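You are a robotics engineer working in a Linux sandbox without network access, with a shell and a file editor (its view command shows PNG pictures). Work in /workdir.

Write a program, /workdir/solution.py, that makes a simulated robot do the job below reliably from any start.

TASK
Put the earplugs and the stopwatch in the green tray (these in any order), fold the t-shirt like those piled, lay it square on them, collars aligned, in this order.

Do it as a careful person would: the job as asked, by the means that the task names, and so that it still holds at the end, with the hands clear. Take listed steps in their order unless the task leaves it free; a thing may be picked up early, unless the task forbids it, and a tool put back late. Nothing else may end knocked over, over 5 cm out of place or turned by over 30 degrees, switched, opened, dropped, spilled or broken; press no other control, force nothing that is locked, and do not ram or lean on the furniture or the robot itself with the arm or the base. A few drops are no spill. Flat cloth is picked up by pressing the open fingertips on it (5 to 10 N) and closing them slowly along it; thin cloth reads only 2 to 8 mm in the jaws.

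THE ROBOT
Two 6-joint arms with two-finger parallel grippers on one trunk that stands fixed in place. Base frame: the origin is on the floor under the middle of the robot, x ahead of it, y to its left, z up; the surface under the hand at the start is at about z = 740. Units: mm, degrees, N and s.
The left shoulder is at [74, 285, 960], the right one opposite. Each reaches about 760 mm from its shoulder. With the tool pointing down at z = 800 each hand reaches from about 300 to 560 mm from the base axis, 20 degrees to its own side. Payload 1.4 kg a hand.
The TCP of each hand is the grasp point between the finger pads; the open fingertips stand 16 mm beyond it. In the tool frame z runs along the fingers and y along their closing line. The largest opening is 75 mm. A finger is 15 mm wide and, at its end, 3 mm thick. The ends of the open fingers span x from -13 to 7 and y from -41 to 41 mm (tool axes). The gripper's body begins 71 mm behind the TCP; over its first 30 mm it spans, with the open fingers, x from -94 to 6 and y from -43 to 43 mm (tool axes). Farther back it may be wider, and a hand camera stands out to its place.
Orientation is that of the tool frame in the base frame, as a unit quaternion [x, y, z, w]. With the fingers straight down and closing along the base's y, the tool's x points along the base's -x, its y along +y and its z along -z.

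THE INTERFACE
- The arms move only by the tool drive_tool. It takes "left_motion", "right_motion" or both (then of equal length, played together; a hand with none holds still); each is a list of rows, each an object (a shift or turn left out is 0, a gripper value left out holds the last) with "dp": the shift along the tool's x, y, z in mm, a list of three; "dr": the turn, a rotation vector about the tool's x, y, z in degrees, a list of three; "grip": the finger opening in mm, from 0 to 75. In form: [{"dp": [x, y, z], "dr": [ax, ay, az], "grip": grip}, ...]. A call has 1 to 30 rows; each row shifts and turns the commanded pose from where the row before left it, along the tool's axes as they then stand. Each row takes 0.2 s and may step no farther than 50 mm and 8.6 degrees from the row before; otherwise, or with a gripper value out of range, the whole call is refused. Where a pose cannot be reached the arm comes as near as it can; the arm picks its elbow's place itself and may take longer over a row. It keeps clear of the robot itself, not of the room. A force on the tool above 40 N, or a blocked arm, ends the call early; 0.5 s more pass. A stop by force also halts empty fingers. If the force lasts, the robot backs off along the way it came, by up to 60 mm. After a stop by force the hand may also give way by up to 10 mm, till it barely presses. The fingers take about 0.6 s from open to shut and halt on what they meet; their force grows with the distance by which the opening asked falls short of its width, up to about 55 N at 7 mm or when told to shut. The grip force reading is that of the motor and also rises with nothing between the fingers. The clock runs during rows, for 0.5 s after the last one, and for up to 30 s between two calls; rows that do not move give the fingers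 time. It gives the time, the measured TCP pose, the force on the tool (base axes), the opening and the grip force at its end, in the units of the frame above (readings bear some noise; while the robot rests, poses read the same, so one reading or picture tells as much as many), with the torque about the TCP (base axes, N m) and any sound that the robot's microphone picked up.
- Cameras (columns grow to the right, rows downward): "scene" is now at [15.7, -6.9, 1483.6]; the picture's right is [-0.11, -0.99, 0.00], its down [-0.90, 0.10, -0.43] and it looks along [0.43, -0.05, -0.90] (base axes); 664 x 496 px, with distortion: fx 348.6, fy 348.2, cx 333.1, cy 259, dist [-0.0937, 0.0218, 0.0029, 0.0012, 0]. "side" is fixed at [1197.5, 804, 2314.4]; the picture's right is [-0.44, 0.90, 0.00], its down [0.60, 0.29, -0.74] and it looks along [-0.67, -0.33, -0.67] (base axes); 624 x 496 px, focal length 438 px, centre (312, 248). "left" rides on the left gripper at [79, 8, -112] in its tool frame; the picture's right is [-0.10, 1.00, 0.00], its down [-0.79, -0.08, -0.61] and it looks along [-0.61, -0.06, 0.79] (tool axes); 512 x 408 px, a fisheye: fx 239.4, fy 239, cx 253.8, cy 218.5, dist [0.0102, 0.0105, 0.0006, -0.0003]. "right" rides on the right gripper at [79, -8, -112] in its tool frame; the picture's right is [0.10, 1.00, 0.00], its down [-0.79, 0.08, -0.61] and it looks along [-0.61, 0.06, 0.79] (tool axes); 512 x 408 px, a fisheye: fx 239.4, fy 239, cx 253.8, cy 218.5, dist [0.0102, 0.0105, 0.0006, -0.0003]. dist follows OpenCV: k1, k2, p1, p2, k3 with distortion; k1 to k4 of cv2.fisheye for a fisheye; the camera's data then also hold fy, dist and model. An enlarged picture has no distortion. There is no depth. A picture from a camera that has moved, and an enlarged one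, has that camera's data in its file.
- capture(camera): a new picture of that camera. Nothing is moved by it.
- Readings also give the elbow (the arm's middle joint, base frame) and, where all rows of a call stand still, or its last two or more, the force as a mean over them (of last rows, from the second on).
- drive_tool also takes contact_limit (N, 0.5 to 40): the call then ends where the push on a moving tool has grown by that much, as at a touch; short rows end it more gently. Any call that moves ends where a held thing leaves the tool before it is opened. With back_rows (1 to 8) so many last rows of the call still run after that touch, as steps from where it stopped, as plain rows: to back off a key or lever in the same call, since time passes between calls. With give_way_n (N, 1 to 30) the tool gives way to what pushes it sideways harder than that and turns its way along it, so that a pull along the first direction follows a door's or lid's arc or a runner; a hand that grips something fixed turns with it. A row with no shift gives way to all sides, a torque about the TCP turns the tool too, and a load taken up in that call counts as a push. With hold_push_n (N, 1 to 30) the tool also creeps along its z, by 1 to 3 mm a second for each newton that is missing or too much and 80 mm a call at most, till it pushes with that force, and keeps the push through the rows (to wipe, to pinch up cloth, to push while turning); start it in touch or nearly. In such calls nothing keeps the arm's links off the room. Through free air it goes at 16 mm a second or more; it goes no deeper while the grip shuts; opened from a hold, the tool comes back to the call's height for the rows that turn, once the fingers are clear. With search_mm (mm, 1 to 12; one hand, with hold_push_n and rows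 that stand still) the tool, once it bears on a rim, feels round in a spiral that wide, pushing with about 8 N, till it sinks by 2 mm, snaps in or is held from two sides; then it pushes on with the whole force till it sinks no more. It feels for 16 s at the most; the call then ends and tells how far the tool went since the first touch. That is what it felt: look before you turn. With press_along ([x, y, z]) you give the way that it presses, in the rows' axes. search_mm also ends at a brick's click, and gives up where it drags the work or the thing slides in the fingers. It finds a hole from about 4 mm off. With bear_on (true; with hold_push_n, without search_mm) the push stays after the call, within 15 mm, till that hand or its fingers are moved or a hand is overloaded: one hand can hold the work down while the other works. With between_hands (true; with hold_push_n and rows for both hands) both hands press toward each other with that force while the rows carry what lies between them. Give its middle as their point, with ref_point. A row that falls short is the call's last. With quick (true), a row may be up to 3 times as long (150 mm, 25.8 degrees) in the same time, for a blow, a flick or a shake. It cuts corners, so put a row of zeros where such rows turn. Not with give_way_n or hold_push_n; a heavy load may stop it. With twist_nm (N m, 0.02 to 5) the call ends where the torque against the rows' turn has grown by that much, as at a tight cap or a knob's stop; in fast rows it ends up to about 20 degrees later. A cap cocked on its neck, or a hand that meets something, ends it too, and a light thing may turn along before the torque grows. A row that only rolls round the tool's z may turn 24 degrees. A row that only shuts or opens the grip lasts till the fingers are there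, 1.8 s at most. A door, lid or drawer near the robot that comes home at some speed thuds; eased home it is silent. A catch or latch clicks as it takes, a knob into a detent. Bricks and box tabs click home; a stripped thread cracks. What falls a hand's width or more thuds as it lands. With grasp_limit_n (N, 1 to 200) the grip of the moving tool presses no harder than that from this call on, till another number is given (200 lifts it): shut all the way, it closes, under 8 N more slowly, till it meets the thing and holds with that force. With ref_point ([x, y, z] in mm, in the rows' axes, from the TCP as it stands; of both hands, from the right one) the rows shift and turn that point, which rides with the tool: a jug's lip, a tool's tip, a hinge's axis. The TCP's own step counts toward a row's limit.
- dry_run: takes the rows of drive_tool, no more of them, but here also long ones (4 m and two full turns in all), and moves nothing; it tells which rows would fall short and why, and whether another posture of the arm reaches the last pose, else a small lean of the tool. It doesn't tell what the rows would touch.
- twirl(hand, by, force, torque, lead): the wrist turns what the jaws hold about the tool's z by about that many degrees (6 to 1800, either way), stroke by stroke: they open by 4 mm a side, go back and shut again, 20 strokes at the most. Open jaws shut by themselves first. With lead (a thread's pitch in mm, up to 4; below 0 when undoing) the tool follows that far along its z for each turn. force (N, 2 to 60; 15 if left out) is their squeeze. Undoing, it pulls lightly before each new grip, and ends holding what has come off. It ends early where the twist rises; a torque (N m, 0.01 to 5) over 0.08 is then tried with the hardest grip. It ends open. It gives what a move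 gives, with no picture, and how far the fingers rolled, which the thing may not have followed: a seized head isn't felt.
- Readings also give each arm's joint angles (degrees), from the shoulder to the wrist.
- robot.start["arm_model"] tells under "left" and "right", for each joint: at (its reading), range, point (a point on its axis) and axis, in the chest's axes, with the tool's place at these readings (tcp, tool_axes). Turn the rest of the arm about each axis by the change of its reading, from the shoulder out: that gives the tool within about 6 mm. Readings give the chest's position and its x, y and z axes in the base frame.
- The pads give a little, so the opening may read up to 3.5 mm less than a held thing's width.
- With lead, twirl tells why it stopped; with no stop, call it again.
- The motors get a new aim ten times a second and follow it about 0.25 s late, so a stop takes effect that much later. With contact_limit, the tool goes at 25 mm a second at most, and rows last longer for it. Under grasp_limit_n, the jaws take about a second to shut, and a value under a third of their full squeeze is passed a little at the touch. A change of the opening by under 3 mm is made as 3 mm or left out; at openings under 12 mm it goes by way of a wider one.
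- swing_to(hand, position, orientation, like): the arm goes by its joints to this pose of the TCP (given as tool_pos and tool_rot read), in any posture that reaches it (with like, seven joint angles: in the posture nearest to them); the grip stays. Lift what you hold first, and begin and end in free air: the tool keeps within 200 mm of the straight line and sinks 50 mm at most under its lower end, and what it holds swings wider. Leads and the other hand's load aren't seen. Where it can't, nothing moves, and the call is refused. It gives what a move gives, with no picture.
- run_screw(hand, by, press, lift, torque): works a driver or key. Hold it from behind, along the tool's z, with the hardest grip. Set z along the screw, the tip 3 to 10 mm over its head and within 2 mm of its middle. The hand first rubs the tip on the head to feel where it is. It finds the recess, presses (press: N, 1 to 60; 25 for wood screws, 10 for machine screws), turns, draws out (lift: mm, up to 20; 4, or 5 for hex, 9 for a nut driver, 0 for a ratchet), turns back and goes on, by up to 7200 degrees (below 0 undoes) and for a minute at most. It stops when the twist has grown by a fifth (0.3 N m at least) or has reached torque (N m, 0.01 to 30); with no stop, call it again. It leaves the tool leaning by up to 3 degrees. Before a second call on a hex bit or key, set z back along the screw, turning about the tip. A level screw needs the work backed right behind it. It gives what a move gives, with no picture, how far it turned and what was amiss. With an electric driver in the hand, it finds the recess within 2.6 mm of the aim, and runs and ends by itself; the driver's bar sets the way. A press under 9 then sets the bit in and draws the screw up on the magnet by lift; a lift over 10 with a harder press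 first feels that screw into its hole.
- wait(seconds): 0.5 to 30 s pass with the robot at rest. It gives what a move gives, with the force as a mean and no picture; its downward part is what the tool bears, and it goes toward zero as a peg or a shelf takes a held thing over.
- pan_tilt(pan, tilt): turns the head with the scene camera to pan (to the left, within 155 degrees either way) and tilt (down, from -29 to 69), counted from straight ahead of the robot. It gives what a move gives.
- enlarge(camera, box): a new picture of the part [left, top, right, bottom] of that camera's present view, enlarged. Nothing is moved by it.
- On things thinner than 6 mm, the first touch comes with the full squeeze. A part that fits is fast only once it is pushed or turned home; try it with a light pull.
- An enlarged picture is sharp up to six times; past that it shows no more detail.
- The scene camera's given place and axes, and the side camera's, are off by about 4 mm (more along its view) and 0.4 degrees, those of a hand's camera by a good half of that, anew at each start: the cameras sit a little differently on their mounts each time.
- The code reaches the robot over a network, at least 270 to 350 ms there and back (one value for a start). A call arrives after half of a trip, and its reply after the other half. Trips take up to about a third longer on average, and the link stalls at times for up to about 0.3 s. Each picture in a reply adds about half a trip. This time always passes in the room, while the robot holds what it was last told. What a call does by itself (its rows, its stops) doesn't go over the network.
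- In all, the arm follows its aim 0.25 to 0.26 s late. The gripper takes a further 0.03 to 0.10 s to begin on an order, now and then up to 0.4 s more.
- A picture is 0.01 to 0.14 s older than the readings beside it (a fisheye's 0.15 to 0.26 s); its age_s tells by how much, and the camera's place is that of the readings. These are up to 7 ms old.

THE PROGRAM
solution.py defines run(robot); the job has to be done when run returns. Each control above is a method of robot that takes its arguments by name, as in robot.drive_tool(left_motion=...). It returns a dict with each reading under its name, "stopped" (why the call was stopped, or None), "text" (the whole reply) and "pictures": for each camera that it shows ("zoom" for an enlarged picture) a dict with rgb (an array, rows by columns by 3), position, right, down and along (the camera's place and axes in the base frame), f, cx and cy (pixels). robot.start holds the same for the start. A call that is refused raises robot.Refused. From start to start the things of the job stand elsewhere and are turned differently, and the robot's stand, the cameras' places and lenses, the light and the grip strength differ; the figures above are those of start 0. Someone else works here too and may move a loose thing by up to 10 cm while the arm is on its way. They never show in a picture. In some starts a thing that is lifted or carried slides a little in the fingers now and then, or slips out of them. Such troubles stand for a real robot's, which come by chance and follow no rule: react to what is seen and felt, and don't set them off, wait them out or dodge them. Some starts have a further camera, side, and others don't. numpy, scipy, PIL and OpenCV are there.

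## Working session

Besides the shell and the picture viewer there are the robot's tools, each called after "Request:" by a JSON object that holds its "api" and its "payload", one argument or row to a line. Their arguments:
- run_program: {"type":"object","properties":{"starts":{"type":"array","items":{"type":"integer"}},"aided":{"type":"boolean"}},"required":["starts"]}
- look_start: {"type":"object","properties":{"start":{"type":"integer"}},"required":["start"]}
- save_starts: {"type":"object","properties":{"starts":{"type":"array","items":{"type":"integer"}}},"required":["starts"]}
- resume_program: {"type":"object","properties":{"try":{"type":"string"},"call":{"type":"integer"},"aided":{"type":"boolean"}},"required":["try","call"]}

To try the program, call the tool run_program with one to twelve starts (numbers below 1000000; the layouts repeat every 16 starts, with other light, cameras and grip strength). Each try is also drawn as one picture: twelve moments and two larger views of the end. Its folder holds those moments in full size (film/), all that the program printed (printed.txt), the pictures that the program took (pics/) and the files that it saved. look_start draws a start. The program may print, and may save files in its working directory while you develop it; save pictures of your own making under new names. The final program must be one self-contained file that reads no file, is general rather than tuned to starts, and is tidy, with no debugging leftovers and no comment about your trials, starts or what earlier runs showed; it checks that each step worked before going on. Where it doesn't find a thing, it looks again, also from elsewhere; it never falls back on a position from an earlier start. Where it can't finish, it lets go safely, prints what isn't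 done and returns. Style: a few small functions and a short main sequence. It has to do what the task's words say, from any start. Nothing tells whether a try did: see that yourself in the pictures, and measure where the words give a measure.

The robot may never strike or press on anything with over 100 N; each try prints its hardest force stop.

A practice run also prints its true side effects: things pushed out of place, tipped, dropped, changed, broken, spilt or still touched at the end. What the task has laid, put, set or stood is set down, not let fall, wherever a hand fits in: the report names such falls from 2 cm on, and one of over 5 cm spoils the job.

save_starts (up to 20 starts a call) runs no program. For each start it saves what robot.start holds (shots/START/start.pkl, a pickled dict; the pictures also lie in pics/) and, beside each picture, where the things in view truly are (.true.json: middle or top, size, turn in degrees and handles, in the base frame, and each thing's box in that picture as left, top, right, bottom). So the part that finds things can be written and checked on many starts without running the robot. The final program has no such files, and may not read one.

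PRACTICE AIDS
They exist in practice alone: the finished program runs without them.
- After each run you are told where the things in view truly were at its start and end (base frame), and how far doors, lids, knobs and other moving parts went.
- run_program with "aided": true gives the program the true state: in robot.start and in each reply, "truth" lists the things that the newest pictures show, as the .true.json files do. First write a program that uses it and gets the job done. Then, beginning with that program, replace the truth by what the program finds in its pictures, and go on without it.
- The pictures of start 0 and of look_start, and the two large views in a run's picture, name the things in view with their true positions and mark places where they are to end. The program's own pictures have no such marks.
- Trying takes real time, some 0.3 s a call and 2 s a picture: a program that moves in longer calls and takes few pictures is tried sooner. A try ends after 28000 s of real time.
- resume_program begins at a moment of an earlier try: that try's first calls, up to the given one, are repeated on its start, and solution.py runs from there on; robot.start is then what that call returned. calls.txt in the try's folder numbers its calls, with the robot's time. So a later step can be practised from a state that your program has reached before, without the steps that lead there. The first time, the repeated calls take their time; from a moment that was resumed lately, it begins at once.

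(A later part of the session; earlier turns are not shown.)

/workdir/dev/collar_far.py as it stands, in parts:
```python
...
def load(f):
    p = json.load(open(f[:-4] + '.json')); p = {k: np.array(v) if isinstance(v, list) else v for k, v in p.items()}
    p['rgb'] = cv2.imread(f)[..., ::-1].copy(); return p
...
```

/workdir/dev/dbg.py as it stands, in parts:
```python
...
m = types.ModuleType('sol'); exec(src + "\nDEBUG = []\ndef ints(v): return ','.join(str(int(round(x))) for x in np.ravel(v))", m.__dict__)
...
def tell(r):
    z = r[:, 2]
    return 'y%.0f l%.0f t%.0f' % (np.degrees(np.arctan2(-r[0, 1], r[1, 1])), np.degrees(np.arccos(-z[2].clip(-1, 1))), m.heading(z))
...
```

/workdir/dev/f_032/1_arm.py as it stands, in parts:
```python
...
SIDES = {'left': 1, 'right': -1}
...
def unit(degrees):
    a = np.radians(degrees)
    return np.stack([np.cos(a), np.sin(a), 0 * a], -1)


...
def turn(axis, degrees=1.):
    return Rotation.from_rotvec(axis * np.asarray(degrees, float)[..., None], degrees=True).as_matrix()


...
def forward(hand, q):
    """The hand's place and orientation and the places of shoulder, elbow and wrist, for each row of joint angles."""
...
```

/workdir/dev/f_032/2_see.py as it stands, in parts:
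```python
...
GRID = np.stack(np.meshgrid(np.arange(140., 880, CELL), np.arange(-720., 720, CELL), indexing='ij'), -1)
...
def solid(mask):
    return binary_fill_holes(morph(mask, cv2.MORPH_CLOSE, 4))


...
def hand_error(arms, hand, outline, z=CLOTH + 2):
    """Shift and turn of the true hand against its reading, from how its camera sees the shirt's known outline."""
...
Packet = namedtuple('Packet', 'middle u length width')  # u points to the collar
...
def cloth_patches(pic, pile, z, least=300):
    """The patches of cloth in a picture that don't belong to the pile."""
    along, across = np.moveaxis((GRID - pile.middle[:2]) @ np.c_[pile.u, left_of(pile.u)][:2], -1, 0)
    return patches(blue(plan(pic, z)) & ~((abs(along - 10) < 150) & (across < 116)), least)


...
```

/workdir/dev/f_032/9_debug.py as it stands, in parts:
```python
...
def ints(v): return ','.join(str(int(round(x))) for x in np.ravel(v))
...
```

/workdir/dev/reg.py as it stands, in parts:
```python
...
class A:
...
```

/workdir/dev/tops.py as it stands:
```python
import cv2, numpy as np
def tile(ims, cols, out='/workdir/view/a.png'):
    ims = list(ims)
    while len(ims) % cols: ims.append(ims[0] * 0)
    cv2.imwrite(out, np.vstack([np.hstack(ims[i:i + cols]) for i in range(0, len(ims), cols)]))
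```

View /workdir/view/a.png

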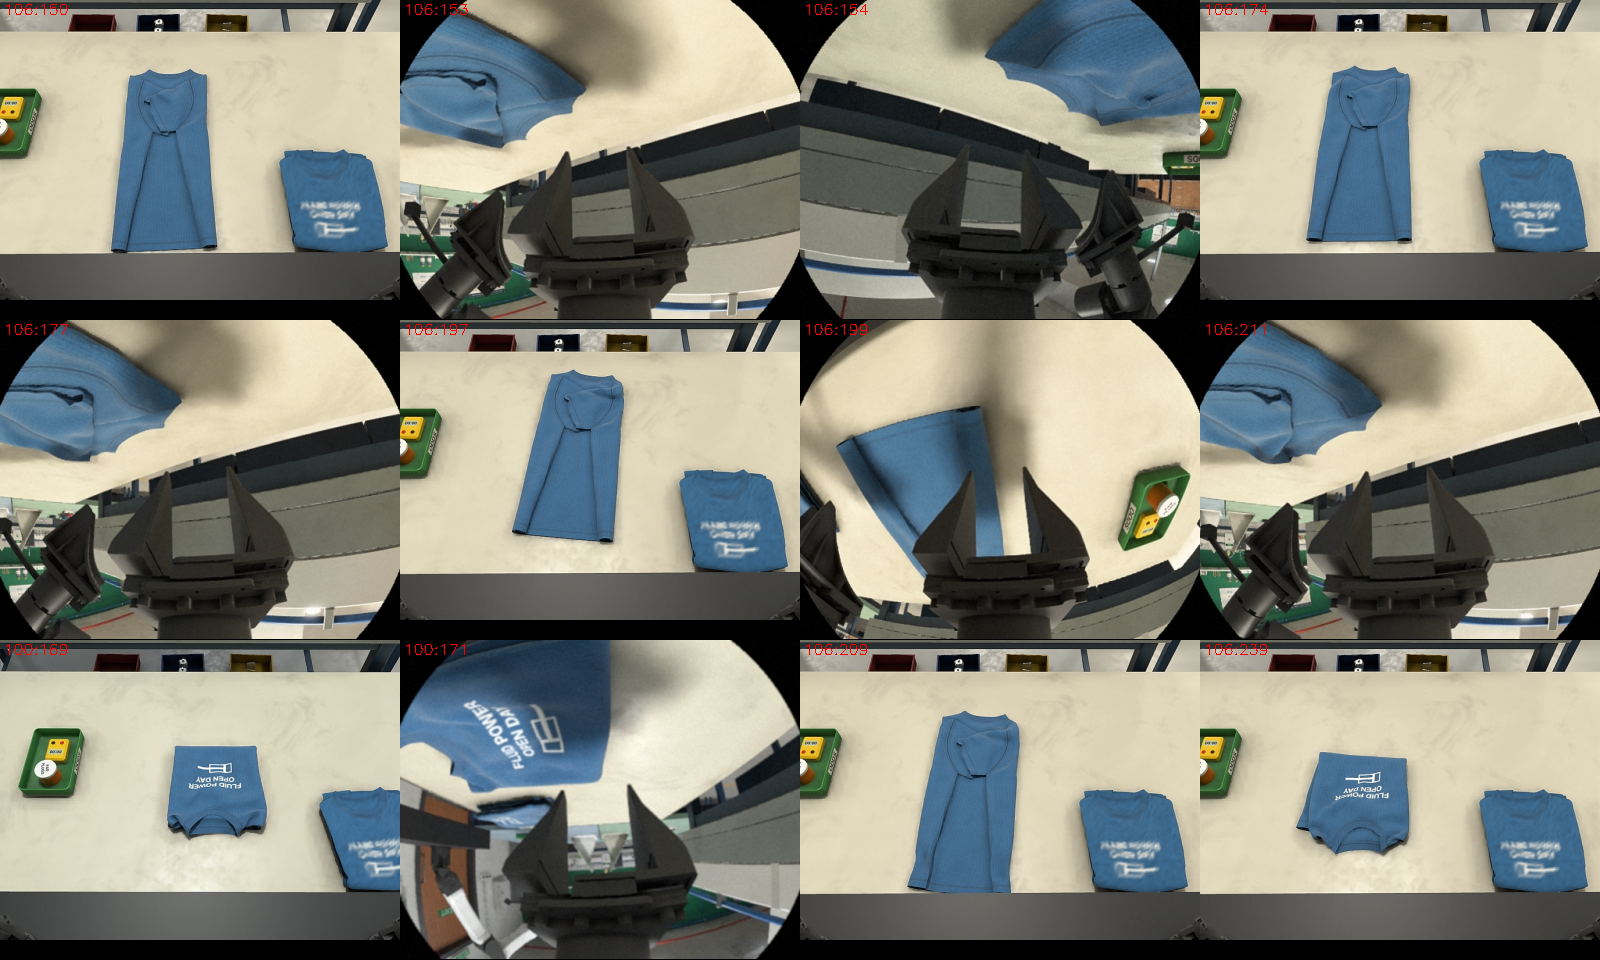

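```bash
cd /workdir/dev; cat dbg.py | head -20; cat > col3.py <<'E'
"""collar pinches: hand error, attitude and result"""
import sys, glob, json, re, pickle, cv2, numpy as np, io, contextlib
from multiprocessing import Pool
from dbg import m
from collar_far import load
from reg import A
def items(d):
    L = json.load(open(d + '/log.json')); txt = open(d + '/printed.txt').read()
    est = [float(x) for x in re.findall(r'pile (\S+)', txt)[0].split(',')]
    pile = m.Packet(np.array([*est[:2], 783]), m.unit(est[2]), 243.5, est[3]); fs = sorted(glob.glob(d + '/pics/*.png'))
    for i, e in enumerate(L):
        if not e['tag'].startswith('travel<pinch'): continue
        h = e['h']; tip, rot, _ = m.forward(h, np.array(e['q']))
        if tip[0][0] < 590 or abs(tip[0][2] - 835) > 25: continue
        kind = next((x['tag'] for x in L[i:] if x['tag'].split('<')[0] in ('fold_sleeve', 'fold_corner', 'fold_collar', 'draw_near', 'swing_round', 'carry')), 'fold_collar').split('<')[0]
        if kind not in ('fold_collar',): continue
        want = tip[0] + rot[0] @ (np.array([79, 8 * m.SIDES[h], -112]) - m.TIP)
        f = min((f for f in fs if f.endswith(h + '.png')), key=lambda f: np.linalg.norm(json.load(open(f[:-4] + '.json'))['position'] - want))
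        zs = [z for z in fs[:fs.index(f)] if 'zoom' in z and 560 < json.load(open(z[:-4] + '.json'))['f'] < 620 and abs(json.load(open(z[:-4] + '.json'))['right'][0]) < .05]
        outline = m.solid(m.cloth_patches(load(zs[-1]), pile, 744, 20000)[0])
        nxt = [x for x in L[i + 1:i + 16] if x['h'] == h and x['tag'].startswith('close_on')]
        k = next(j for j, x in enumerate(nxt) if x['gap'] < 20)
        with contextlib.redirect_stdout(io.StringIO()): err = m.hand_error(A(load(f), (tip[0], rot[0])), h, outline, 744)
        yield dict(d=d[14:], h=h, f=f, err=err, pressed=nxt[k - 1], shut=nxt[k], above=e, outline=outline)
def one(d):
    try: return list(items(d))
    except Exception as x: print(d, x); return []
if __name__ == '__main__':
    R = sum(Pool().map(one, sorted(sum([glob.glob(f'/workdir/runs/{r}_start*') for r in sys.argv[1:]], []))), [])
    pickle.dump(R, open('col3.pkl', 'wb'))
E
OMP_NUM_THREADS=1 python col3.py 026 029 031 032; cat > col4.py <<'E'
import pickle, numpy as np
from dbg import m
R = pickle.load(open('col3.pkl', 'rb'))
for h in m.SIDES:
  print(h)
  for r in sorted((r for r in R if r['h'] == h), key=lambda r: r['shut']['gap']):
    tip, rot, _ = m.forward(h, np.array(r['pressed']['q'])); tip, rot = tip[0], rot[0]
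    s = m.SIDES[h]; y = rot[:, 1] * s  # toward the outer finger
    true = m.turn(r['err'][3:]) @ y
    tip2, rot2, _ = m.forward(h, np.array(r['shut']['q']))
    P = m.GRID[r['outline']]; inner = tip + r['err'][:3] - true * 23
    depth = -m.cv2.pointPolygonTest(max(m.cv2.findContours(r['outline'].astype(np.uint8), 0, 1)[0], key=len), tuple(((inner[:2] - m.GRID[0, 0]) / 1.5)[::-1].tolist()), True) * -1.5
    print(r['d'][:3], r['d'][9:].ljust(3), 'gap %.1f' % r['shut']['gap'], 'err', m.ints(r['err']).ljust(20), 'slope read %5.1f true %5.1f' % tuple(np.degrees(np.arcsin([y[2], true[2]]))), 'z %d true %d' % (tip[2], tip[2] + r['err'][2]), 'shut slope %.1f' % np.degrees(np.arcsin(rot2[0][2, 1] * s)), 'depth %d' % depth, 'lean', m.tell(rot).split()[1], 'F', round(r['pressed']['F'][2]))
E
python col4.py
```

```text
"""solution with fit overlays recorded"""
import types
src = ''.join(open(f'/workdir/dev/f/{n}').read() for n in ('1_arm.py', '2_see.py', '3_things.py', '4_cloth.py'))
src = src.replace("    if matching > .6", "    DEBUG.append((Spot(best.x[:3], best.x[3]), matching, border, patch.sum() / area))\n    if matching > .6")
m = types.ModuleType('sol'); exec(src + "\nDEBUG = []\ndef ints(v): return ','.join(str(int(round(x))) for x in np.ravel(v))", m.__dict__)
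import numpy as np
def tell(r):
    z = r[:, 2]
    return 'y%.0f l%.0f t%.0f' % (np.degrees(np.arctan2(-r[0, 1], r[1, 1])), np.degrees(np.arccos(-z[2].clip(-1, 1))), m.heading(z))
m.tell = tell
left
032 106 gap 0.0 err 0,0,0,0,0,0          slope read  -0.0 true  -0.0 z 750 true 750 shut slope -0.2 depth 11 lean l42 F 13
032 106 gap 0.0 err 0,0,0,0,0,0          slope read   0.3 true   0.3 z 752 true 752 shut slope 0.4 depth 10 lean l46 F 11
032 106 gap 0.0 err -1,-4,-2,4,-2,0      slope read  -4.6 true  -0.0 z 749 true 747 shut slope -5.2 depth 13 lean l44 F 11
029 64  gap 1.4 err -5,0,-8,4,1,3        slope read  -2.0 true   0.7 z 755 true 748 shut slope -2.7 depth 12 lean l47 F 8
032 109 gap 1.5 err 0,-1,-1,3,-1,3       slope read  -2.6 true   0.1 z 748 true 747 shut slope -2.8 depth 16 lean l45 F 7
029 62  gap 1.8 err -1,11,-3,1,2,3       slope read  -0.2 true  -0.3 z 754 true 750 shut slope -0.4 depth 11 lean l47 F 12
032 97  gap 1.9 err -3,14,-3,4,2,1       slope read  -1.7 true   0.2 z 752 true 749 shut slope -2.1 depth 16 lean l38 F 13
032 96  gap 2.0 err -4,2,-6,4,1,4        slope read  -2.2 true   0.8 z 755 true 749 shut slope -2.8 depth 14 lean l47 F 12
026 65  gap 2.3 err 0,1,1,4,2,2          slope read  -2.3 true  -0.1 z 753 true 755 shut slope -3.0 depth 13 lean l39 F 12
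031 82  gap 2.5 err -4,-15,7,1,-4,0      slope read  -2.4 true   0.7 z 741 true 748 shut slope -2.9 depth 19 lean l43 F 7
026 76  gap 2.6 err -3,-7,-4,5,-2,2      slope read  -4.4 true   0.8 z 751 true 748 shut slope -4.5 depth 17 lean l46 F 8
031 84  gap 2.6 err -4,-6,-3,4,-2,2      slope read  -3.2 true   1.0 z 748 true 745 shut slope -3.7 depth 18 lean l44 F 9
031 87  gap 2.6 err 0,0,0,2,-4,1         slope read  -3.6 true   0.3 z 743 true 743 shut slope -4.6 depth 18 lean l43 F 9
032 94  gap 2.6 err -7,-2,-4,2,3,3       slope read  -0.2 true  -0.2 z 754 true 750 shut slope -0.6 depth 14 lean l47 F 10
029 75  gap 2.7 err 0,-5,2,4,-4,2        slope read  -3.3 true   1.9 z 742 true 744 shut slope -3.4 depth 19 lean l42 F 9
031 81  gap 2.7 err 0,8,0,4,2,1          slope read  -1.8 true   0.6 z 752 true 753 shut slope -2.1 depth 16 lean l37 F 13
032 80  gap 2.7 err -5,7,-9,2,0,2        slope read  -1.5 true   0.7 z 754 true 746 shut slope -2.3 depth 14 lean l45 F 11
032 99  gap 2.7 err -1,4,-4,3,1,0        slope read  -1.7 true   0.7 z 754 true 750 shut slope -2.6 depth 14 lean l39 F 12
031 93  gap 2.8 err -1,-8,3,2,-2,3       slope read  -2.5 true   0.3 z 747 true 750 shut slope -3.2 depth 16 lean l45 F 9
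029 69  gap 2.9 err 0,-12,8,0,-6,0       slope read  -2.0 true   1.2 z 732 true 740 shut slope -1.9 depth 21 lean l39 F 9
031 92  gap 2.9 err -7,7,-7,2,3,0        slope read  -0.3 true  -0.4 z 754 true 747 shut slope -0.2 depth 15 lean l47 F 9
026 70  gap 3.0 err 9,-6,4,5,-4,1        slope read  -5.4 true   1.3 z 743 true 747 shut slope -6.1 depth 19 lean l36 F 10
029 66  gap 3.0 err -3,-7,5,2,-3,0       slope read  -2.6 true   0.9 z 740 true 745 shut slope -3.4 depth 19 lean l44 F 8
029 83  gap 3.0 err 0,0,-3,4,1,0         slope read  -2.2 true   0.7 z 754 true 752 shut slope -3.3 depth 11 lean l42 F 10
029 71  gap 3.1 err 2,-1,5,3,-4,1        slope read  -4.2 true   0.3 z 742 true 747 shut slope -5.1 depth 17 lean l43 F 8
031 78  gap 3.1 err -7,2,-4,1,3,3        slope read   0.0 true  -0.7 z 754 true 750 shut slope 0.0 depth 13 lean l47 F 10
032 108 gap 3.1 err -1,8,-5,2,0,1        slope read  -1.0 true   0.5 z 754 true 748 shut slope -0.6 depth 16 lean l45 F 8
032 91  gap 3.1 err 0,-5,4,3,-4,2        slope read  -3.4 true   1.0 z 742 true 746 shut slope -4.0 depth 16 lean l39 F 11
026 56  gap 3.2 err 1,-5,4,3,-5,-1       slope read  -4.5 true   1.0 z 743 true 747 shut slope -4.9 depth 19 lean l42 F 8
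026 59  gap 3.3 err 2,-4,1,3,-4,0        slope read  -4.4 true  -0.2 z 742 true 743 shut slope -4.7 depth 20 lean l41 F 10
031 89  gap 3.3 err 4,-6,7,2,-8,0        slope read  -4.5 true   1.1 z 734 true 741 shut slope -4.7 depth 22 lean l35 F 9
032 100 gap 3.3 err -1,0,-2,4,-2,1       slope read  -3.2 true   0.8 z 748 true 746 shut slope -3.4 depth 15 lean l45 F 9
026 77  gap 3.5 err -2,-2,1,2,-1,1       slope read  -2.3 true  -0.3 z 748 true 749 shut slope -3.0 depth 16 lean l45 F 8
029 68  gap 3.5 err -7,-11,-2,5,-1,2     slope read  -3.3 true   1.3 z 748 true 746 shut slope -3.1 depth 18 lean l45 F 8
029 86  gap 3.6 err -1,0,3,4,-3,-2       slope read  -4.0 true   0.8 z 744 true 746 shut slope -5.2 depth 16 lean l37 F 10
031 80  gap 3.6 err -3,7,-8,3,0,2        slope read  -2.0 true   0.2 z 755 true 747 shut slope -2.4 depth 17 lean l46 F 9
029 88  gap 3.7 err 4,-3,5,4,-5,0        slope read  -4.3 true   1.5 z 741 true 747 shut slope -4.7 depth 19 lean l33 F 11
031 90  gap 3.8 err -6,-8,-4,4,-1,1      slope read  -3.5 true   0.6 z 749 true 745 shut slope -4.2 depth 18 lean l42 F 10
032 95  gap 3.8 err -5,-9,3,-1,-3,1      slope read  -1.4 true  -0.4 z 739 true 742 shut slope -2.5 depth 22 lean l38 F 9
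026 62  gap 3.9 err -1,4,-4,2,2,5        slope read  -0.9 true  -0.0 z 754 true 750 shut slope -1.2 depth 14 lean l46 F 11
031 75  gap 3.9 err 0,-5,2,3,-4,2        slope read  -4.4 true   0.6 z 742 true 744 shut slope -4.7 depth 21 lean l41 F 10
026 64  gap 4.0 err -6,2,-10,4,1,3       slope read  -2.6 true   0.3 z 756 true 746 shut slope -3.0 depth 15 lean l48 F 7
026 73  gap 4.0 err 5,-9,9,1,-6,0        slope read  -2.8 true   0.8 z 732 true 741 shut slope -2.9 depth 23 lean l39 F 9
029 79  gap 4.0 err 0,0,5,-1,-2,1        slope read  -1.7 true  -1.0 z 739 true 744 shut slope -2.6 depth 18 lean l39 F 10
032 98  gap 4.0 err -6,-11,2,2,-4,0      slope read  -3.1 true   0.2 z 740 true 742 shut slope -3.3 depth 22 lean l42 F 9
031 85  gap 4.1 err -3,-9,8,-1,-6,-1     slope read  -1.9 true   0.5 z 732 true 740 shut slope -2.0 depth 23 lean l39 F 9
026 55  gap 4.2 err -3,-11,1,3,-3,1      slope read  -3.3 true   0.6 z 743 true 744 shut slope -3.7 depth 22 lean l44 F 9
026 61  gap 4.3 err -8,-4,-3,2,0,1       slope read  -1.2 true   0.5 z 749 true 746 shut slope -1.2 depth 18 lean l45 F 6
026 74  gap 4.3 err -4,-3,-1,4,-1,1      slope read  -4.0 true  -0.4 z 749 true 747 shut slope -4.3 depth 15 lean l41 F 10
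right
029 71  gap 1.0 err -3,-4,-7,-3,2,-1     slope read  -0.8 true   0.0 z 758 true 751 shut slope -0.8 depth 7 lean l47 F 8
026 65  gap 1.9 err 4,-8,-1,-2,-1,1      slope read  -1.9 true   0.1 z 750 true 749 shut slope -2.3 depth 12 lean l46 F 9
032 108 gap 1.9 err -4,5,-5,-2,-1,0      slope read  -2.2 true   0.4 z 750 true 745 shut slope -2.3 depth 8 lean l45 F 8
029 68  gap 2.0 err 3,10,0,0,-4,1        slope read  -1.4 true   0.5 z 739 true 739 shut slope -1.1 depth 20 lean l41 F 7
031 82  gap 2.0 err -1,1,-9,-2,0,-1      slope read  -1.8 true   0.1 z 752 true 743 shut slope -2.3 depth 14 lean l43 F 8
032 94  gap 2.0 err -8,0,-12,-2,1,1      slope read  -1.4 true  -0.5 z 756 true 744 shut slope -2.6 depth 14 lean l43 F 8
026 73  gap 2.1 err -3,-3,-6,-3,2,2      slope read   0.1 true   1.7 z 758 true 752 shut slope -0.1 depth 4 lean l49 F 10
031 87  gap 2.1 err -4,6,-10,-3,0,-2     slope read  -2.6 true   0.5 z 756 true 747 shut slope -2.8 depth 10 lean l46 F 10
029 88  gap 2.5 err 5,-10,-4,-5,-1,3     slope read  -3.8 true   0.9 z 755 true 752 shut slope -3.9 depth 8 lean l47 F 9
026 62  gap 2.6 err -2,9,-7,-4,2,0       slope read  -2.0 true   0.3 z 755 true 748 shut slope -2.6 depth 10 lean l47 F 10
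026 74  gap 2.6 err -2,7,-2,-3,-4,0      slope read  -2.9 true   1.4 z 745 true 743 shut slope -2.5 depth 16 lean l43 F 9
031 81  gap 2.7 err 3,-2,0,-2,-1,0       slope read  -2.0 true   0.1 z 749 true 749 shut slope -2.3 depth 13 lean l46 F 9
032 106 gap 2.8 err -4,16,-5,-2,-4,0     slope read  -3.2 true   0.4 z 744 true 739 shut slope -3.1 depth 12 lean l46 F 8
031 89  gap 2.9 err -7,-7,-9,-2,2,1      slope read  -1.5 true  -0.5 z 757 true 748 shut slope -1.8 depth 8 lean l48 F 8
029 83  gap 3.0 err 4,1,-5,-1,-1,-3      slope read  -1.4 true   0.2 z 748 true 744 shut slope -2.1 depth 14 lean l44 F 8
031 85  gap 3.0 err 0,-3,-6,2,2,0        slope read   1.9 true  -0.6 z 749 true 743 shut slope 2.4 depth 13 lean l45 F 9
029 79  gap 3.1 err -1,-4,-5,-3,-1,1     slope read  -2.4 true   0.5 z 751 true 745 shut slope -2.8 depth 10 lean l45 F 7
032 95  gap 3.1 err -4,-5,-10,-2,-1,1    slope read  -2.7 true  -0.6 z 751 true 741 shut slope -3.4 depth 11 lean l44 F 7
026 64  gap 3.2 err -2,8,-7,-2,1,-1      slope read  -0.8 true   0.3 z 752 true 745 shut slope -1.1 depth 20 lean l45 F 10
029 64  gap 3.2 err 2,9,-6,-2,2,0        slope read  -1.4 true  -0.5 z 752 true 745 shut slope -1.6 depth 16 lean l44 F 8
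032 97  gap 3.2 err 4,12,-1,-5,-3,-2     slope read  -3.7 true   1.6 z 749 true 748 shut slope -4.0 depth 13 lean l45 F 8
026 59  gap 3.3 err 4,13,1,1,-5,0        slope read  -0.5 true   1.6 z 741 true 742 shut slope -0.2 depth 16 lean l43 F 6
026 76  gap 3.3 err 3,3,-6,-4,-1,-2      slope read  -3.3 true   0.4 z 751 true 745 shut slope -3.2 depth 11 lean l46 F 9
026 56  gap 3.4 err -2,-9,-5,-4,1,3      slope read  -3.1 true   0.3 z 757 true 753 shut slope -4.3 depth 12 lean l48 F 8
029 62  gap 3.4 err -4,11,-8,-4,2,0      slope read  -2.0 true   0.3 z 756 true 748 shut slope -2.9 depth 9 lean l48 F 11
031 92  gap 3.4 err -7,9,-10,-2,-1,1     slope read  -1.8 true   0.2 z 752 true 742 shut slope -2.0 depth 13 lean l44 F 8
032 106 gap 3.4 err -2,12,-4,-1,-4,2     slope read  -3.1 true   0.1 z 744 true 740 shut slope -3.6 depth 13 lean l42 F 8
032 91  gap 3.4 err 7,9,1,-1,-5,-1       slope read  -2.5 true   0.9 z 740 true 741 shut slope -3.0 depth 15 lean l41 F 7
026 70  gap 3.5 err 13,6,3,0,-2,-3       slope read  -0.9 true   0.2 z 743 true 746 shut slope -0.9 depth 19 lean l41 F 7
031 84  gap 3.5 err 3,13,0,1,-5,-2       slope read  -1.7 true   0.3 z 738 true 739 shut slope -1.5 depth 14 lean l41 F 8
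031 93  gap 3.6 err 5,6,-1,0,-1,-2       slope read  -0.5 true   0.4 z 745 true 743 shut slope -0.4 depth 18 lean l42 F 8
032 80  gap 3.6 err -1,-1,-8,-1,0,0      slope read  -1.4 true  -0.7 z 751 true 742 shut slope -1.6 depth 16 lean l43 F 10
032 96  gap 3.6 err 0,0,-7,-2,0,0        slope read  -1.8 true  -0.3 z 752 true 744 shut slope -2.7 depth 19 lean l45 F 8
032 99  gap 3.6 err 1,-2,-4,0,-1,-2      slope read  -0.8 true  -0.3 z 748 true 744 shut slope -0.8 depth 13 lean l44 F 8
026 77  gap 3.7 err 3,5,-3,0,-2,-1       slope read  -1.6 true  -1.0 z 744 true 740 shut slope -1.5 depth 19 lean l41 F 9
031 90  gap 3.7 err 0,4,-4,-3,-4,0       slope read  -3.3 true   1.2 z 746 true 742 shut slope -3.3 depth 16 lean l43 F 7
032 100 gap 3.7 err 2,13,-4,2,-4,-1      slope read  -1.0 true  -0.0 z 739 true 736 shut slope -0.8 depth 18 lean l40 F 7
026 61  gap 3.8 err -1,3,-2,1,-1,0       slope read  -0.4 true  -0.8 z 745 true 743 shut slope -1.0 depth 19 lean l42 F 8
029 66  gap 3.9 err -3,7,-8,-3,0,-1      slope read  -1.8 true   0.1 z 752 true 744 shut slope -2.1 depth 19 lean l43 F 8
029 69  gap 3.9 err 0,4,-5,0,2,-2        slope read   0.1 true  -0.9 z 748 true 743 shut slope -0.1 depth 15 lean l45 F 8
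029 75  gap 3.9 err 3,11,-3,1,-4,0       slope read  -1.7 true  -0.1 z 740 true 738 shut slope -1.9 depth 13 lean l42 F 7
029 86  gap 3.9 err 4,10,1,2,-2,-1       slope read   0.3 true  -0.2 z 743 true 744 shut slope 0.9 depth 19 lean l42 F 8
031 75  gap 3.9 err 1,16,-2,1,-5,0       slope read  -1.7 true   0.2 z 740 true 739 shut slope -2.5 depth 15 lean l42 F 7
032 106 gap 3.9 err -3,12,-6,-1,-4,0     slope read  -2.2 true   0.4 z 744 true 738 shut slope -1.9 depth 13 lean l44 F 7
031 78  gap 4.0 err -6,5,-12,-3,1,1      slope read  -1.7 true  -0.1 z 756 true 744 shut slope -2.2 depth 13 lean l44 F 9
031 80  gap 4.1 err -2,-1,-8,-1,1,0      slope read  -1.2 true  -0.4 z 752 true 744 shut slope -1.7 depth 16 lean l45 F 8
026 55  gap 4.2 err 0,0,0,0,0,0          slope read   0.1 true   0.1 z 758 true 758 shut slope -0.2 depth 10 lean l46 F 10
032 98  gap 4.3 err -5,-1,-10,-2,1,1     slope read  -1.5 true  -0.1 z 753 true 743 shut slope -2.4 depth 13 lean l43 F 8
032 109 gap 4.6 err 4,12,-1,0,-2,-1      slope read  -1.5 true  -0.6 z 745 true 744 shut slope -1.1 depth 16 lean l44 F 8
```

```bash
cd /workdir/dev; wc -l f/*.py; cat f/4_cloth.py
```

```text
  378 f/1_arm.py
  218 f/2_see.py
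  225 f/3_things.py
  356 f/4_cloth.py
   70 f/9_debug.py
 1247 total
# ---------------------------------------------------------------- handling cloth

HALF_WIDTH = 104  # from the shirt's middle line to each lengthwise fold
ROLL = np.eye(6)[5]  # a slight roll keeps a row from waiting for the fingers


def stances(held, outs, yaws, opening):
    """Orientations with level fingertips and well bent elbows that face about yaws, or else close along outs."""
    twist, lean = (grid.ravel() for grid in np.meshgrid(np.arange(-180., 180, 4), np.arange(-60., 61, 2)))
    askew = abs(twist if yaws else (twist + 90) % 180 - 90)
    rots, beside = {}, None
    for hand in 2 * list(held):
        options = tool((yaws[hand] if yaws else heading(outs[hand]) - 90) + twist, lean)
        q, price = strain(hand, held[hand] + outs[hand] * opening / 4, options, sink=28, beside=beside)
        best = np.argmin(price + np.hypot(3 * askew, lean) + .05 * abs(q[:, 5]) + 1.5 * np.maximum(55 - q[:, 2], 0))
        rots[hand], beside = options[best], q[best] if len(held) == 2 else None
    return rots


def close_on(arms, at, hands, opening, stack):
    """Presses the open fingertips on the cloth and closes them slowly. at(hand, height, gap) gives the joint angles."""
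    def pressed(force, gap=opening, roll=0):
        q = {h: at(h, 0, gap) for h in hands}
        return {h: landed[h] + q[h] + share * bearing(h, q[h], force) + roll * ROLL for h in hands}

    for share in (1, .85, .7):
        arms.go(*[{**{h: at(h, z + stack) for h in hands}, 'step': 30, 'grip': opening} for z in (60, 28)])
        arms.go({**{h: arms.steered(h, at(h, 16 + stack)) for h in hands}, 'rows': 2})
        landed = {h: arms.steered(h, at(h, -3)) - at(h, 0) for h in hands}
        if arms.go(*[{**pressed(force), 'rows': 2} for force in (0, 3, 8)], {'rows': 1}):
            break
    gaps = [*np.linspace(opening, 13, int(opening / 7) + 1)[1:], 0, 0, 0]
    if not arms.go(*[{**pressed(8, max(gap - 4, 6), .3 * (-1) ** i), 'grip': gap} for i, gap in enumerate(gaps)]):
        arms.go({**pressed(3, 6), 'grip': 0, 'rows': 4})


def pinch(arms, outline, held, outs, opening, yaws=None, sweep=0, stack=0, least=1):
    """Pinches an edge: one fingertip presses on held, the other comes in from the side outs. Gives the hands' errors.

    The inner fingertip stands higher by stack and stays in place if sweep is 1. A hand whose grip reads less than
    least tries again, deeper in and on a stack also steeper, and its entry in held follows.
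    """
    hands, rots = list(held), stances(held, outs, yaws, opening)
    spots = {h: held[h] + outs[h] * opening / 2 for h in hands}
    arms.travel(postures({h: spots[h] + UP * 90 for h in hands}, rots), grip=opening)
    level, trust = (CLOTH + 11, .7) if stack else (CLOTH + 2, 1)
    errors = {h: trust * hand_error(arms, h, outline, level) for h in hands}
    touch = {h: spots[h] - errors[h][:3] + UP * (1 + 9 * abs(rots[h][2, 0]) + stack / 3) for h in hands}
    for h in hands:
        beside = solve(other(h), touch[other(h)], rots[other(h)]) if len(hands) == 2 else None
        righted = turn(-.7 * errors[h][3:]) @ rots[h]
        rots[h] = nearest(h, touch[h], righted, level=True, opening=opening, sink=28, margin=3, beside=beside)

    def at(h, z, gap=opening):
        tilt = turn(left_of(outs[h]), np.degrees(np.arcsin(stack / max(gap, 22))))
        return solve(h, touch[h] + UP * z - outs[h] * sweep * (opening - gap) / 2, tilt @ rots[h])

    close_on(arms, at, hands, opening, stack)
    for deeper in (5, 5, 5) if stack else (9, 7):
        weak = [h for h in hands if arms.gap(h) < least]
        if not weak:
            break
        arms.go(*[{**{h: arms.steered(h, at(h, 4, gap)) for h in weak}, 'grip': gap, 'rows': 2}
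                  for gap in (16, opening / 2, opening)])
        for h in weak:
            touch[h], held[h] = touch[h] - outs[h] * deeper, held[h] - outs[h] * deeper
            rots[h] = turn(left_of(outs[h]), 5 if stack else 0) @ rots[h]
        close_on(arms, at, weak, opening, stack)
    check_grip(arms, {h: [touch[h] + UP * 10] for h in hands})
    return {h: errors[h][:3] for h in hands}


def check_grip(arms, ways):
    """If one of the hands holds no cloth, they go back down their ways, let go and park."""
    if any(arms.gap(hand) <= .6 for hand in ways):
        arms.follow({h: way[::-1] for h, way in ways.items()}, step=25)
        release(arms, {h: SIDES[h] * Y * 12 for h in ways})
        arms.park(ways)
        raise Missed


def release(arms, aways, opening=35, rise=10):
    """Opens the fingers on the laid cloth, draws each hand off along its way and lifts it."""
    tips = {h: arms.pose(h)[0] for h in aways}
    ways = {h: [tips[h] + away + UP * rise, tips[h] + 1.3 * away + UP * 90] for h, away in aways.items()}
    off, up = arms.path(ways, opening=opening)
    loose = {h: arms.aim[h] + .5 * ROLL for h in aways}
    arms.go({**loose, 'grip': 16, 'rows': 2}, {**off, 'grip': opening, 'step': 18}, up)


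def arc(start, end, height, count=8):
    t = np.radians(np.linspace(0, 180, count + 1)[1:])[:, None]
    return start + (end - start) * (1 - np.cos(t)) / 2 + UP * height * np.sin(t)


def abreast(way, across, errors):
    """The ways of two hands that go on either side of a middle way."""
    return {h: np.array(way) + side * np.array(across) - errors[h] for h, side in SIDES.items()}


# ---------------------------------------------------------------- folding

def draw_near(arms, outline, hem, u, sweep=0):
    """Draws the shirt by its hem toward the robot, so that the hands reach the collar."""
    v = left_of(u)
    outs = {h: side * v for h, side in SIDES.items()}
    held = {h: rim(outline, u, outs[h], hem @ u + 52) - outs[h] * 22 for h in SIDES}
    errors = pinch(arms, outline, held, outs, 40, dict.fromkeys(SIDES, heading(u)), sweep)
    middle, across = (held['left'] + held['right']) / 2, (held['left'] - held['right']) / 2 + 20 * (1 - sweep) * v
    way = [middle + UP * 12, middle + UP * 14 - u * (hem[0] - PLATE_FRONT - 21)]
    arms.follow(abreast(way, across, errors), step=20)
    release(arms, {h: outs[h] * 10 for h in SIDES})
    arms.park(SIDES)


def fold_sleeve(arms, hand, outline, flat):
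    """Turns one side of the shirt over onto its back, by the cuff."""
    side = SIDES[hand]
    w = side * left_of(flat.u)
    out, cuff = unit(heading(w) + 28 * side), extreme(GRID[outline], .26 * flat.u + w)
    held = cuff + side * left_of(out) * 24 - out * 24
    error = pinch(arms, with_hem(outline, flat), {hand: held}, {hand: out}, 40)[hand]
    flap = (held - cuff) @ w + flat.span - HALF_WIDTH
    way = arc(held + out * 20, held - w * (2 * flap - 5) + flat.u * 11 + UP * 18, .52 * flap - 9)
    arms.follow({hand: way - error}, end={hand: turn(UP, -45 * side) @ arms.pose(hand)[1]})
    release(arms, {hand: 0 * w}, rise=25)
    arms.park([hand])


def fold_corner(arms, hand, outline, flat, corner, line):
    """Turns in a corner of the hem that hasn't come along with the sleeve."""
    u = flat.u
    w = SIDES[hand] * left_of(u)
    held = rim(outline, u, w, max(corner @ u + 14, np.array([PLATE_FRONT + 64, corner[1], 0]) @ u)) - w * 22
    error = pinch(arms, with_hem(outline, flat), {hand: held}, {hand: w}, 40)[hand]
    along = max(flat.hem @ u + 30, np.array([PLATE_FRONT + 62, flat.hem[1], 0]) @ u)
    end = at_z(u * along + w * (line - 63), CLOTH + 18)
    arms.follow({hand: arc(held + w * 20, end, 45, 6) - error})
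    release(arms, {hand: 0 * w}, rise=25)
    arms.park([hand])


def fold_side(arms, hand, outline, flat, pile):
    """Folds one side in, till its edge is straight. Gives the new outline."""
    u = flat.u
    w = SIDES[hand] * left_of(u)
    for _ in range(4):
        points = GRID[outline]
        line = np.median([rim(outline, u, w, flat.hem @ u + along) @ w for along in range(280, 460, 20)])
        corner = extreme(points[points @ u[:2] < flat.hem @ u + 170], w)
        with suppress(Missed):
            if line - flat.hem @ w > HALF_WIDTH + 55:
                fold_sleeve(arms, hand, outline, flat)
            elif corner @ w - line > 22:
                fold_corner(arms, hand, outline, flat, corner, line)
            else:
                break
        outline = find_shirt(arms, pile)
    return outline


def fold_collar(arms, outline, top, u, pile):
    """Lifts the strip by its shoulders and turns it over, so that the collar lands on the hem."""
    v, yaw, down = left_of(u), heading(u), 33
    outs = {h: unit(yaw + side * 55) for h, side in SIDES.items()}
    held = {h: rim(outline, u, side * v, top @ u - down) - side * v * 24 for h, side in SIDES.items()}
    yaws = {h: yaw - side * 35 for h, side in SIDES.items()}
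    errors = pinch(arms, outline, held, outs, 46, yaws, sweep=.8, least=1.6)
    middle, across = (held['left'] + held['right']) / 2, v * ((held['left'] - held['right']) @ v / 2 + 4)
    flap, high = SHIRT_LENGTH / 2 - down + 7, 88

    def inward(twist, lean, toward):
        return {h: leaning(yaw - side * twist, lean, yaw - side * toward) for h, side in SIDES.items()}

    def lying():
        seen = np.any(cloth_patches(arms.look(*SHIRT_PLACE), pile, CLOTH + 2), 0)
        return seen, -end_line(seen, middle, -u)

    def over(places):
        hinge = at_z(u * (max(hem, PLATE_FRONT + 51) + down - 19 + flap) + v * (middle @ v + shift))
        return abreast([hinge + u * x + UP * z for x, z in places], across, {h: .6 * errors[h] for h in SIDES})

    up = abreast([middle + u * x + UP * z for x, z in ((5, 20), (25, 70), (45, 125))], across, errors)
    arms.follow(up, end=inward(65, 55, 60), step=30)
    check_grip(arms, up)
    seen, hem = lying()
    shift = np.clip(np.mean([rim(seen, u, side * v, hem + 40) @ v for side in (1, -1)]) - middle @ v, -28, 28)
    slope = np.arcsin(high / flap)
    arms.follow(over([(130, 85), (80, 75), (30, 72), (-20, 75)]), end=inward(105, 62, 90), step=30)
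    check_grip(arms, up)
    flat_hands = inward(112, 46, 100)
    taut = [(-70, 85), (-115, high + 2), (-155, high + 8), (-flap * np.cos(slope), high + 8)]
    arms.follow(over(taut), end=flat_hands, step=30)
    slid = np.clip(hem - lying()[1], 0, 50)
    hem -= slid
    slopes = slope * np.array([1.1 if slid > 8 else .9, .66, .33, 0])
    arms.follow(over([(-flap * np.cos(t), max(24, 8 + flap * np.sin(t))) for t in slopes]), end=flat_hands, step=25)
    release(arms, {h: side * v * 12 - u * 18 for h, side in SIDES.items()}, 36, 5)
    arms.park(SIDES)


def fold_in_half(arms, outline, pile):
    """Folds the strip in half, after drawing it nearer if a shoulder lies at the end of a hand's reach."""
    for _ in range(5):
        top, u, _ = long_axis(outline, X, .1, .88)
        far = max(distance(top + side * HALF_WIDTH * left_of(u), BASE[h]) for h, side in SIDES.items())
        hem = top - u * SHIRT_LENGTH
        with suppress(Missed):
            if far > REACH - 72 and hem[0] > PLATE_FRONT + 33:
                draw_near(arms, outline, hem, u, sweep=.8)
            else:
                fold_collar(arms, outline, top, u, pile)
        outline = find_shirt(arms, pile)
        if np.ptp(GRID[outline] @ u[:2]) < .75 * SHIRT_LENGTH:
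            return
    raise Unfinished('the shirt does not stay folded in half')


def fold_shirt(arms, pile):
    """Folds the face-down shirt: both sides onto its back, then in half."""
    for tries_left in (2, 1, 0):
        outline = find_shirt(arms, pile)
        flat = flat_frame(outline)
        if flat.hem[0] <= PLATE_FRONT + 41 or not tries_left:
            break
        with suppress(Missed):
            draw_near(arms, outline, flat.hem, flat.u)
    for hand in SIDES:
        outline = fold_side(arms, hand, outline, flat, pile)
    if long_axis(outline, X, .1, .88)[2] > pile.width + 70:
        raise Unfinished('the sides do not stay folded')
    fold_in_half(arms, outline, pile)


# ---------------------------------------------------------------- laying it on the pile

def folded(arms, pile):
    """The folded shirt's outline and box. Its print lies toward the fold, away from the collar."""
    def spot(pic):
        patch = next(iter(cloth_patches(pic, pile, CLOTH + 11)), None)
        printed = None if patch is None else morph(solid(patch), cv2.MORPH_ERODE, 8) & ~patch
        if printed is not None and printed.sum() > 50:
            return solid(patch), packet(solid(patch), heading(GRID[solid(patch)].mean(0) - GRID[printed].mean(0)))

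    return search(arms, 'front of the folded t-shirt', spot, SHIRT_PLACE)


def swing_round(arms, outline, shirt):
    """Tows the folded shirt by its fold through a half circle, so that its collar points away from the robot."""
    u, lead, radius, last = -shirt.u, 150, 45, 205
    v = left_of(u)
    held = rim(outline, v, u, shirt.middle @ v) - u * 36
    error = pinch(arms, outline, {'left': held}, {'left': u}, 50, {'left': heading(u) - 100}, sweep=.7, stack=4)['left']
    axle = held - u * lead
    lane = np.clip(OBSTACLES[TRAY.name][0][1] - 375, axle[1], max(axle[1], 70))
    entry = at_z([PLATE_FRONT + 124 + lead, lane])
    poses = [(axle + (entry - axle) * share, heading(u)) for share in (0, .5, 1)]
    poses += [(entry + v * radius + unit(t - 90) * radius, t) for t in np.linspace(heading(u), last, 10)[1:]]
    poses += [(poses[-1][0] + unit(float(last)) * 30 + Y * 10, last)]
    way = [p + unit(float(t)) * lead + UP * 8 - error for p, t in poses]
    likes = []
    for tip, (_, t) in zip(way, poses):
        out, far = heading(tip - BASE['left']), distance(tip, BASE['left'])
        likes.append(leaning(min(t - 95, out + 106), np.clip((far - 420) / 5, 0, 35), out))
    arms.follow({'left': way}, likes={'left': likes}, step=25)
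    release(arms, {'left': -X * 5}, 40, 20)
    arms.park(['left'])


def carry(arms, outline, shirt, pile):
    """Takes both halves at the sides near the collar, lets the shirt hang, and lays it on the pile fold first."""
    u, v, to, last = shirt.u, left_of(shirt.u), pile.u, left_of(pile.u)
    outs = {h: side * v for h, side in SIDES.items()}
    rims = {h: rim(outline, u, outs[h], shirt.middle @ u + shirt.length / 2 - 64) for h in SIDES}
    bite = np.clip(((rims['left'] - rims['right']) @ v - 114) / 2, 44, 62)
    held = {h: rims[h] - outs[h] * bite for h in SIDES}
    errors = pinch(arms, outline, held, outs, bite + 12, dict.fromkeys(SIDES, heading(u)), sweep=1, stack=5, least=5.6)
    middle, half = (held['left'] + held['right']) / 2, (held['left'] - held['right']) @ v / 2 + 6
    hang = (middle - shirt.middle) @ u + shirt.length / 2
    end = pile.middle + to * (hang - shirt.length / 2 + 6) + last * ((middle - shirt.middle) @ v / 2 - 5)
    aloft = {h: errors[h] * [1, 1, .3] - UP * 12 * (h == 'left') for h in SIDES}  # the stretched left arm sags
    too_far = np.linalg.norm(end + last * half + UP * 8 - aloft['left'] - BASE['left']) - REACH
    end += max(too_far, 0) * (Y - X / 3)

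    def outward(pitch, left, right):
        rolls = {'left': -left, 'right': right}
        return {h: turn(UP, heading(to)) @ turn(X, rolls[h]) @ tool(0, pitch) for h in SIDES}

    def curve(foot, ahead, shares):
        return [foot - ahead * hang * x + UP * (hang * z + 20) for x, z in shares]

    lift = curve(middle, u, ((0, 0), (.12, .3), (.3, .58), (.5, .85), (.6, 1.2)))
    arms.follow(abreast(lift, v * half, errors), step=40)
    check_grip(arms, abreast(lift, v * half, errors))
    above = end - to * (hang - 5) + UP * (hang + 25)
    above += to * max(0, PLATE_FRONT + 28 + half * abs(last[0]) - above[0])
    shares = np.array([.15, .3, .45, .6, .8, .97, 1])
    over = [lift[-1] + (above - lift[-1]) * [share ** 3, share, share] + UP * 30 * (share < 1) for share in shares]
    across = half * unit(heading(v) + (heading(to) - heading(u)) * np.minimum(1, 1.5 * shares))
    ways = abreast(over, across, aloft)
    arms.go(*arms.path(ways, end=outward(10, 35, 12), step=30), {'rows': 3})
    droop = {h: ways[h][-1][2] - arms.pose(h)[0][2] for h in SIDES}
    levelling = np.outer([1, 1, .7, .4, 0, 0], UP * np.clip(droop['left'] - droop['right'], -16, 16) / 2)
    lay = curve(end, to, ((.88, .88), (.74, .76), (.55, .6), (.36, .41), (.17, .2), (0, 0)))
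    arms.follow(abreast(lay, half * last + levelling, aloft), end=outward(25, 45, 25), step=30)
    release(arms, {'left': last * 30}, 34, 4 + 14 * abs(arms.pose('left')[1][2, 1]))
    release(arms, {'right': -last * 30}, 40, 4)
    arms.park(SIDES)


def lies_square(arms, pile):
    """Whether the pile is still about as large, and in the same place, with the shirt on it."""
    pic = arms.look(pile.middle, (200, 200))
    seen = patches(solid(blue(plan(pic, PILE_TOP + 14))) & solid(blue(plan(pic, CLOTH + 12))), 20000)
    if not seen:
        return False
    top = packet(seen[0], heading(pile.u))
    return distance(top.middle, pile.middle) <= 25 and top.length <= pile.length + 25 and top.width <= pile.width + 40


def lay_on_pile(arms, pile):
    """Turns the folded shirt the way the piled ones lie, lays it on them and checks how it has landed."""
    for _ in range(5):
        outline, shirt = folded(arms, pile)
        with suppress(Missed):
            if abs(heading(shirt.u)) > 125:
                swing_round(arms, outline, shirt)
                continue
            pile = find_pile(arms)
            carry(arms, outline, shirt, pile)
            if not cloth_patches(arms.look(*SHIRT_PLACE), pile, CLOTH + 2, 20000):
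                break
    else:
        raise Unfinished('the shirt is still on the table')
    if not lies_square(arms, pile):
        raise Unfinished('the shirt does not lie square on the pile')


# ---------------------------------------------------------------- the job

STEPS = (('put the earplugs and the stopwatch in the tray', stow_things),
         ('fold the t-shirt', fold_shirt),
         ('lay it square on the pile', lay_on_pile))


def run(robot):
    arms, to_do = Arms(robot), list(STEPS)
    try:
        arms.clear_view()
        pile = find_pile(arms)
        while to_do:
            to_do[0][1](arms, pile)
            to_do.pop(0)
    except Exception as trouble:
        print(f'Stopped: {trouble}. Not done: {"; ".join(name for name, _ in to_do)}.')
        arms.let_go()
```

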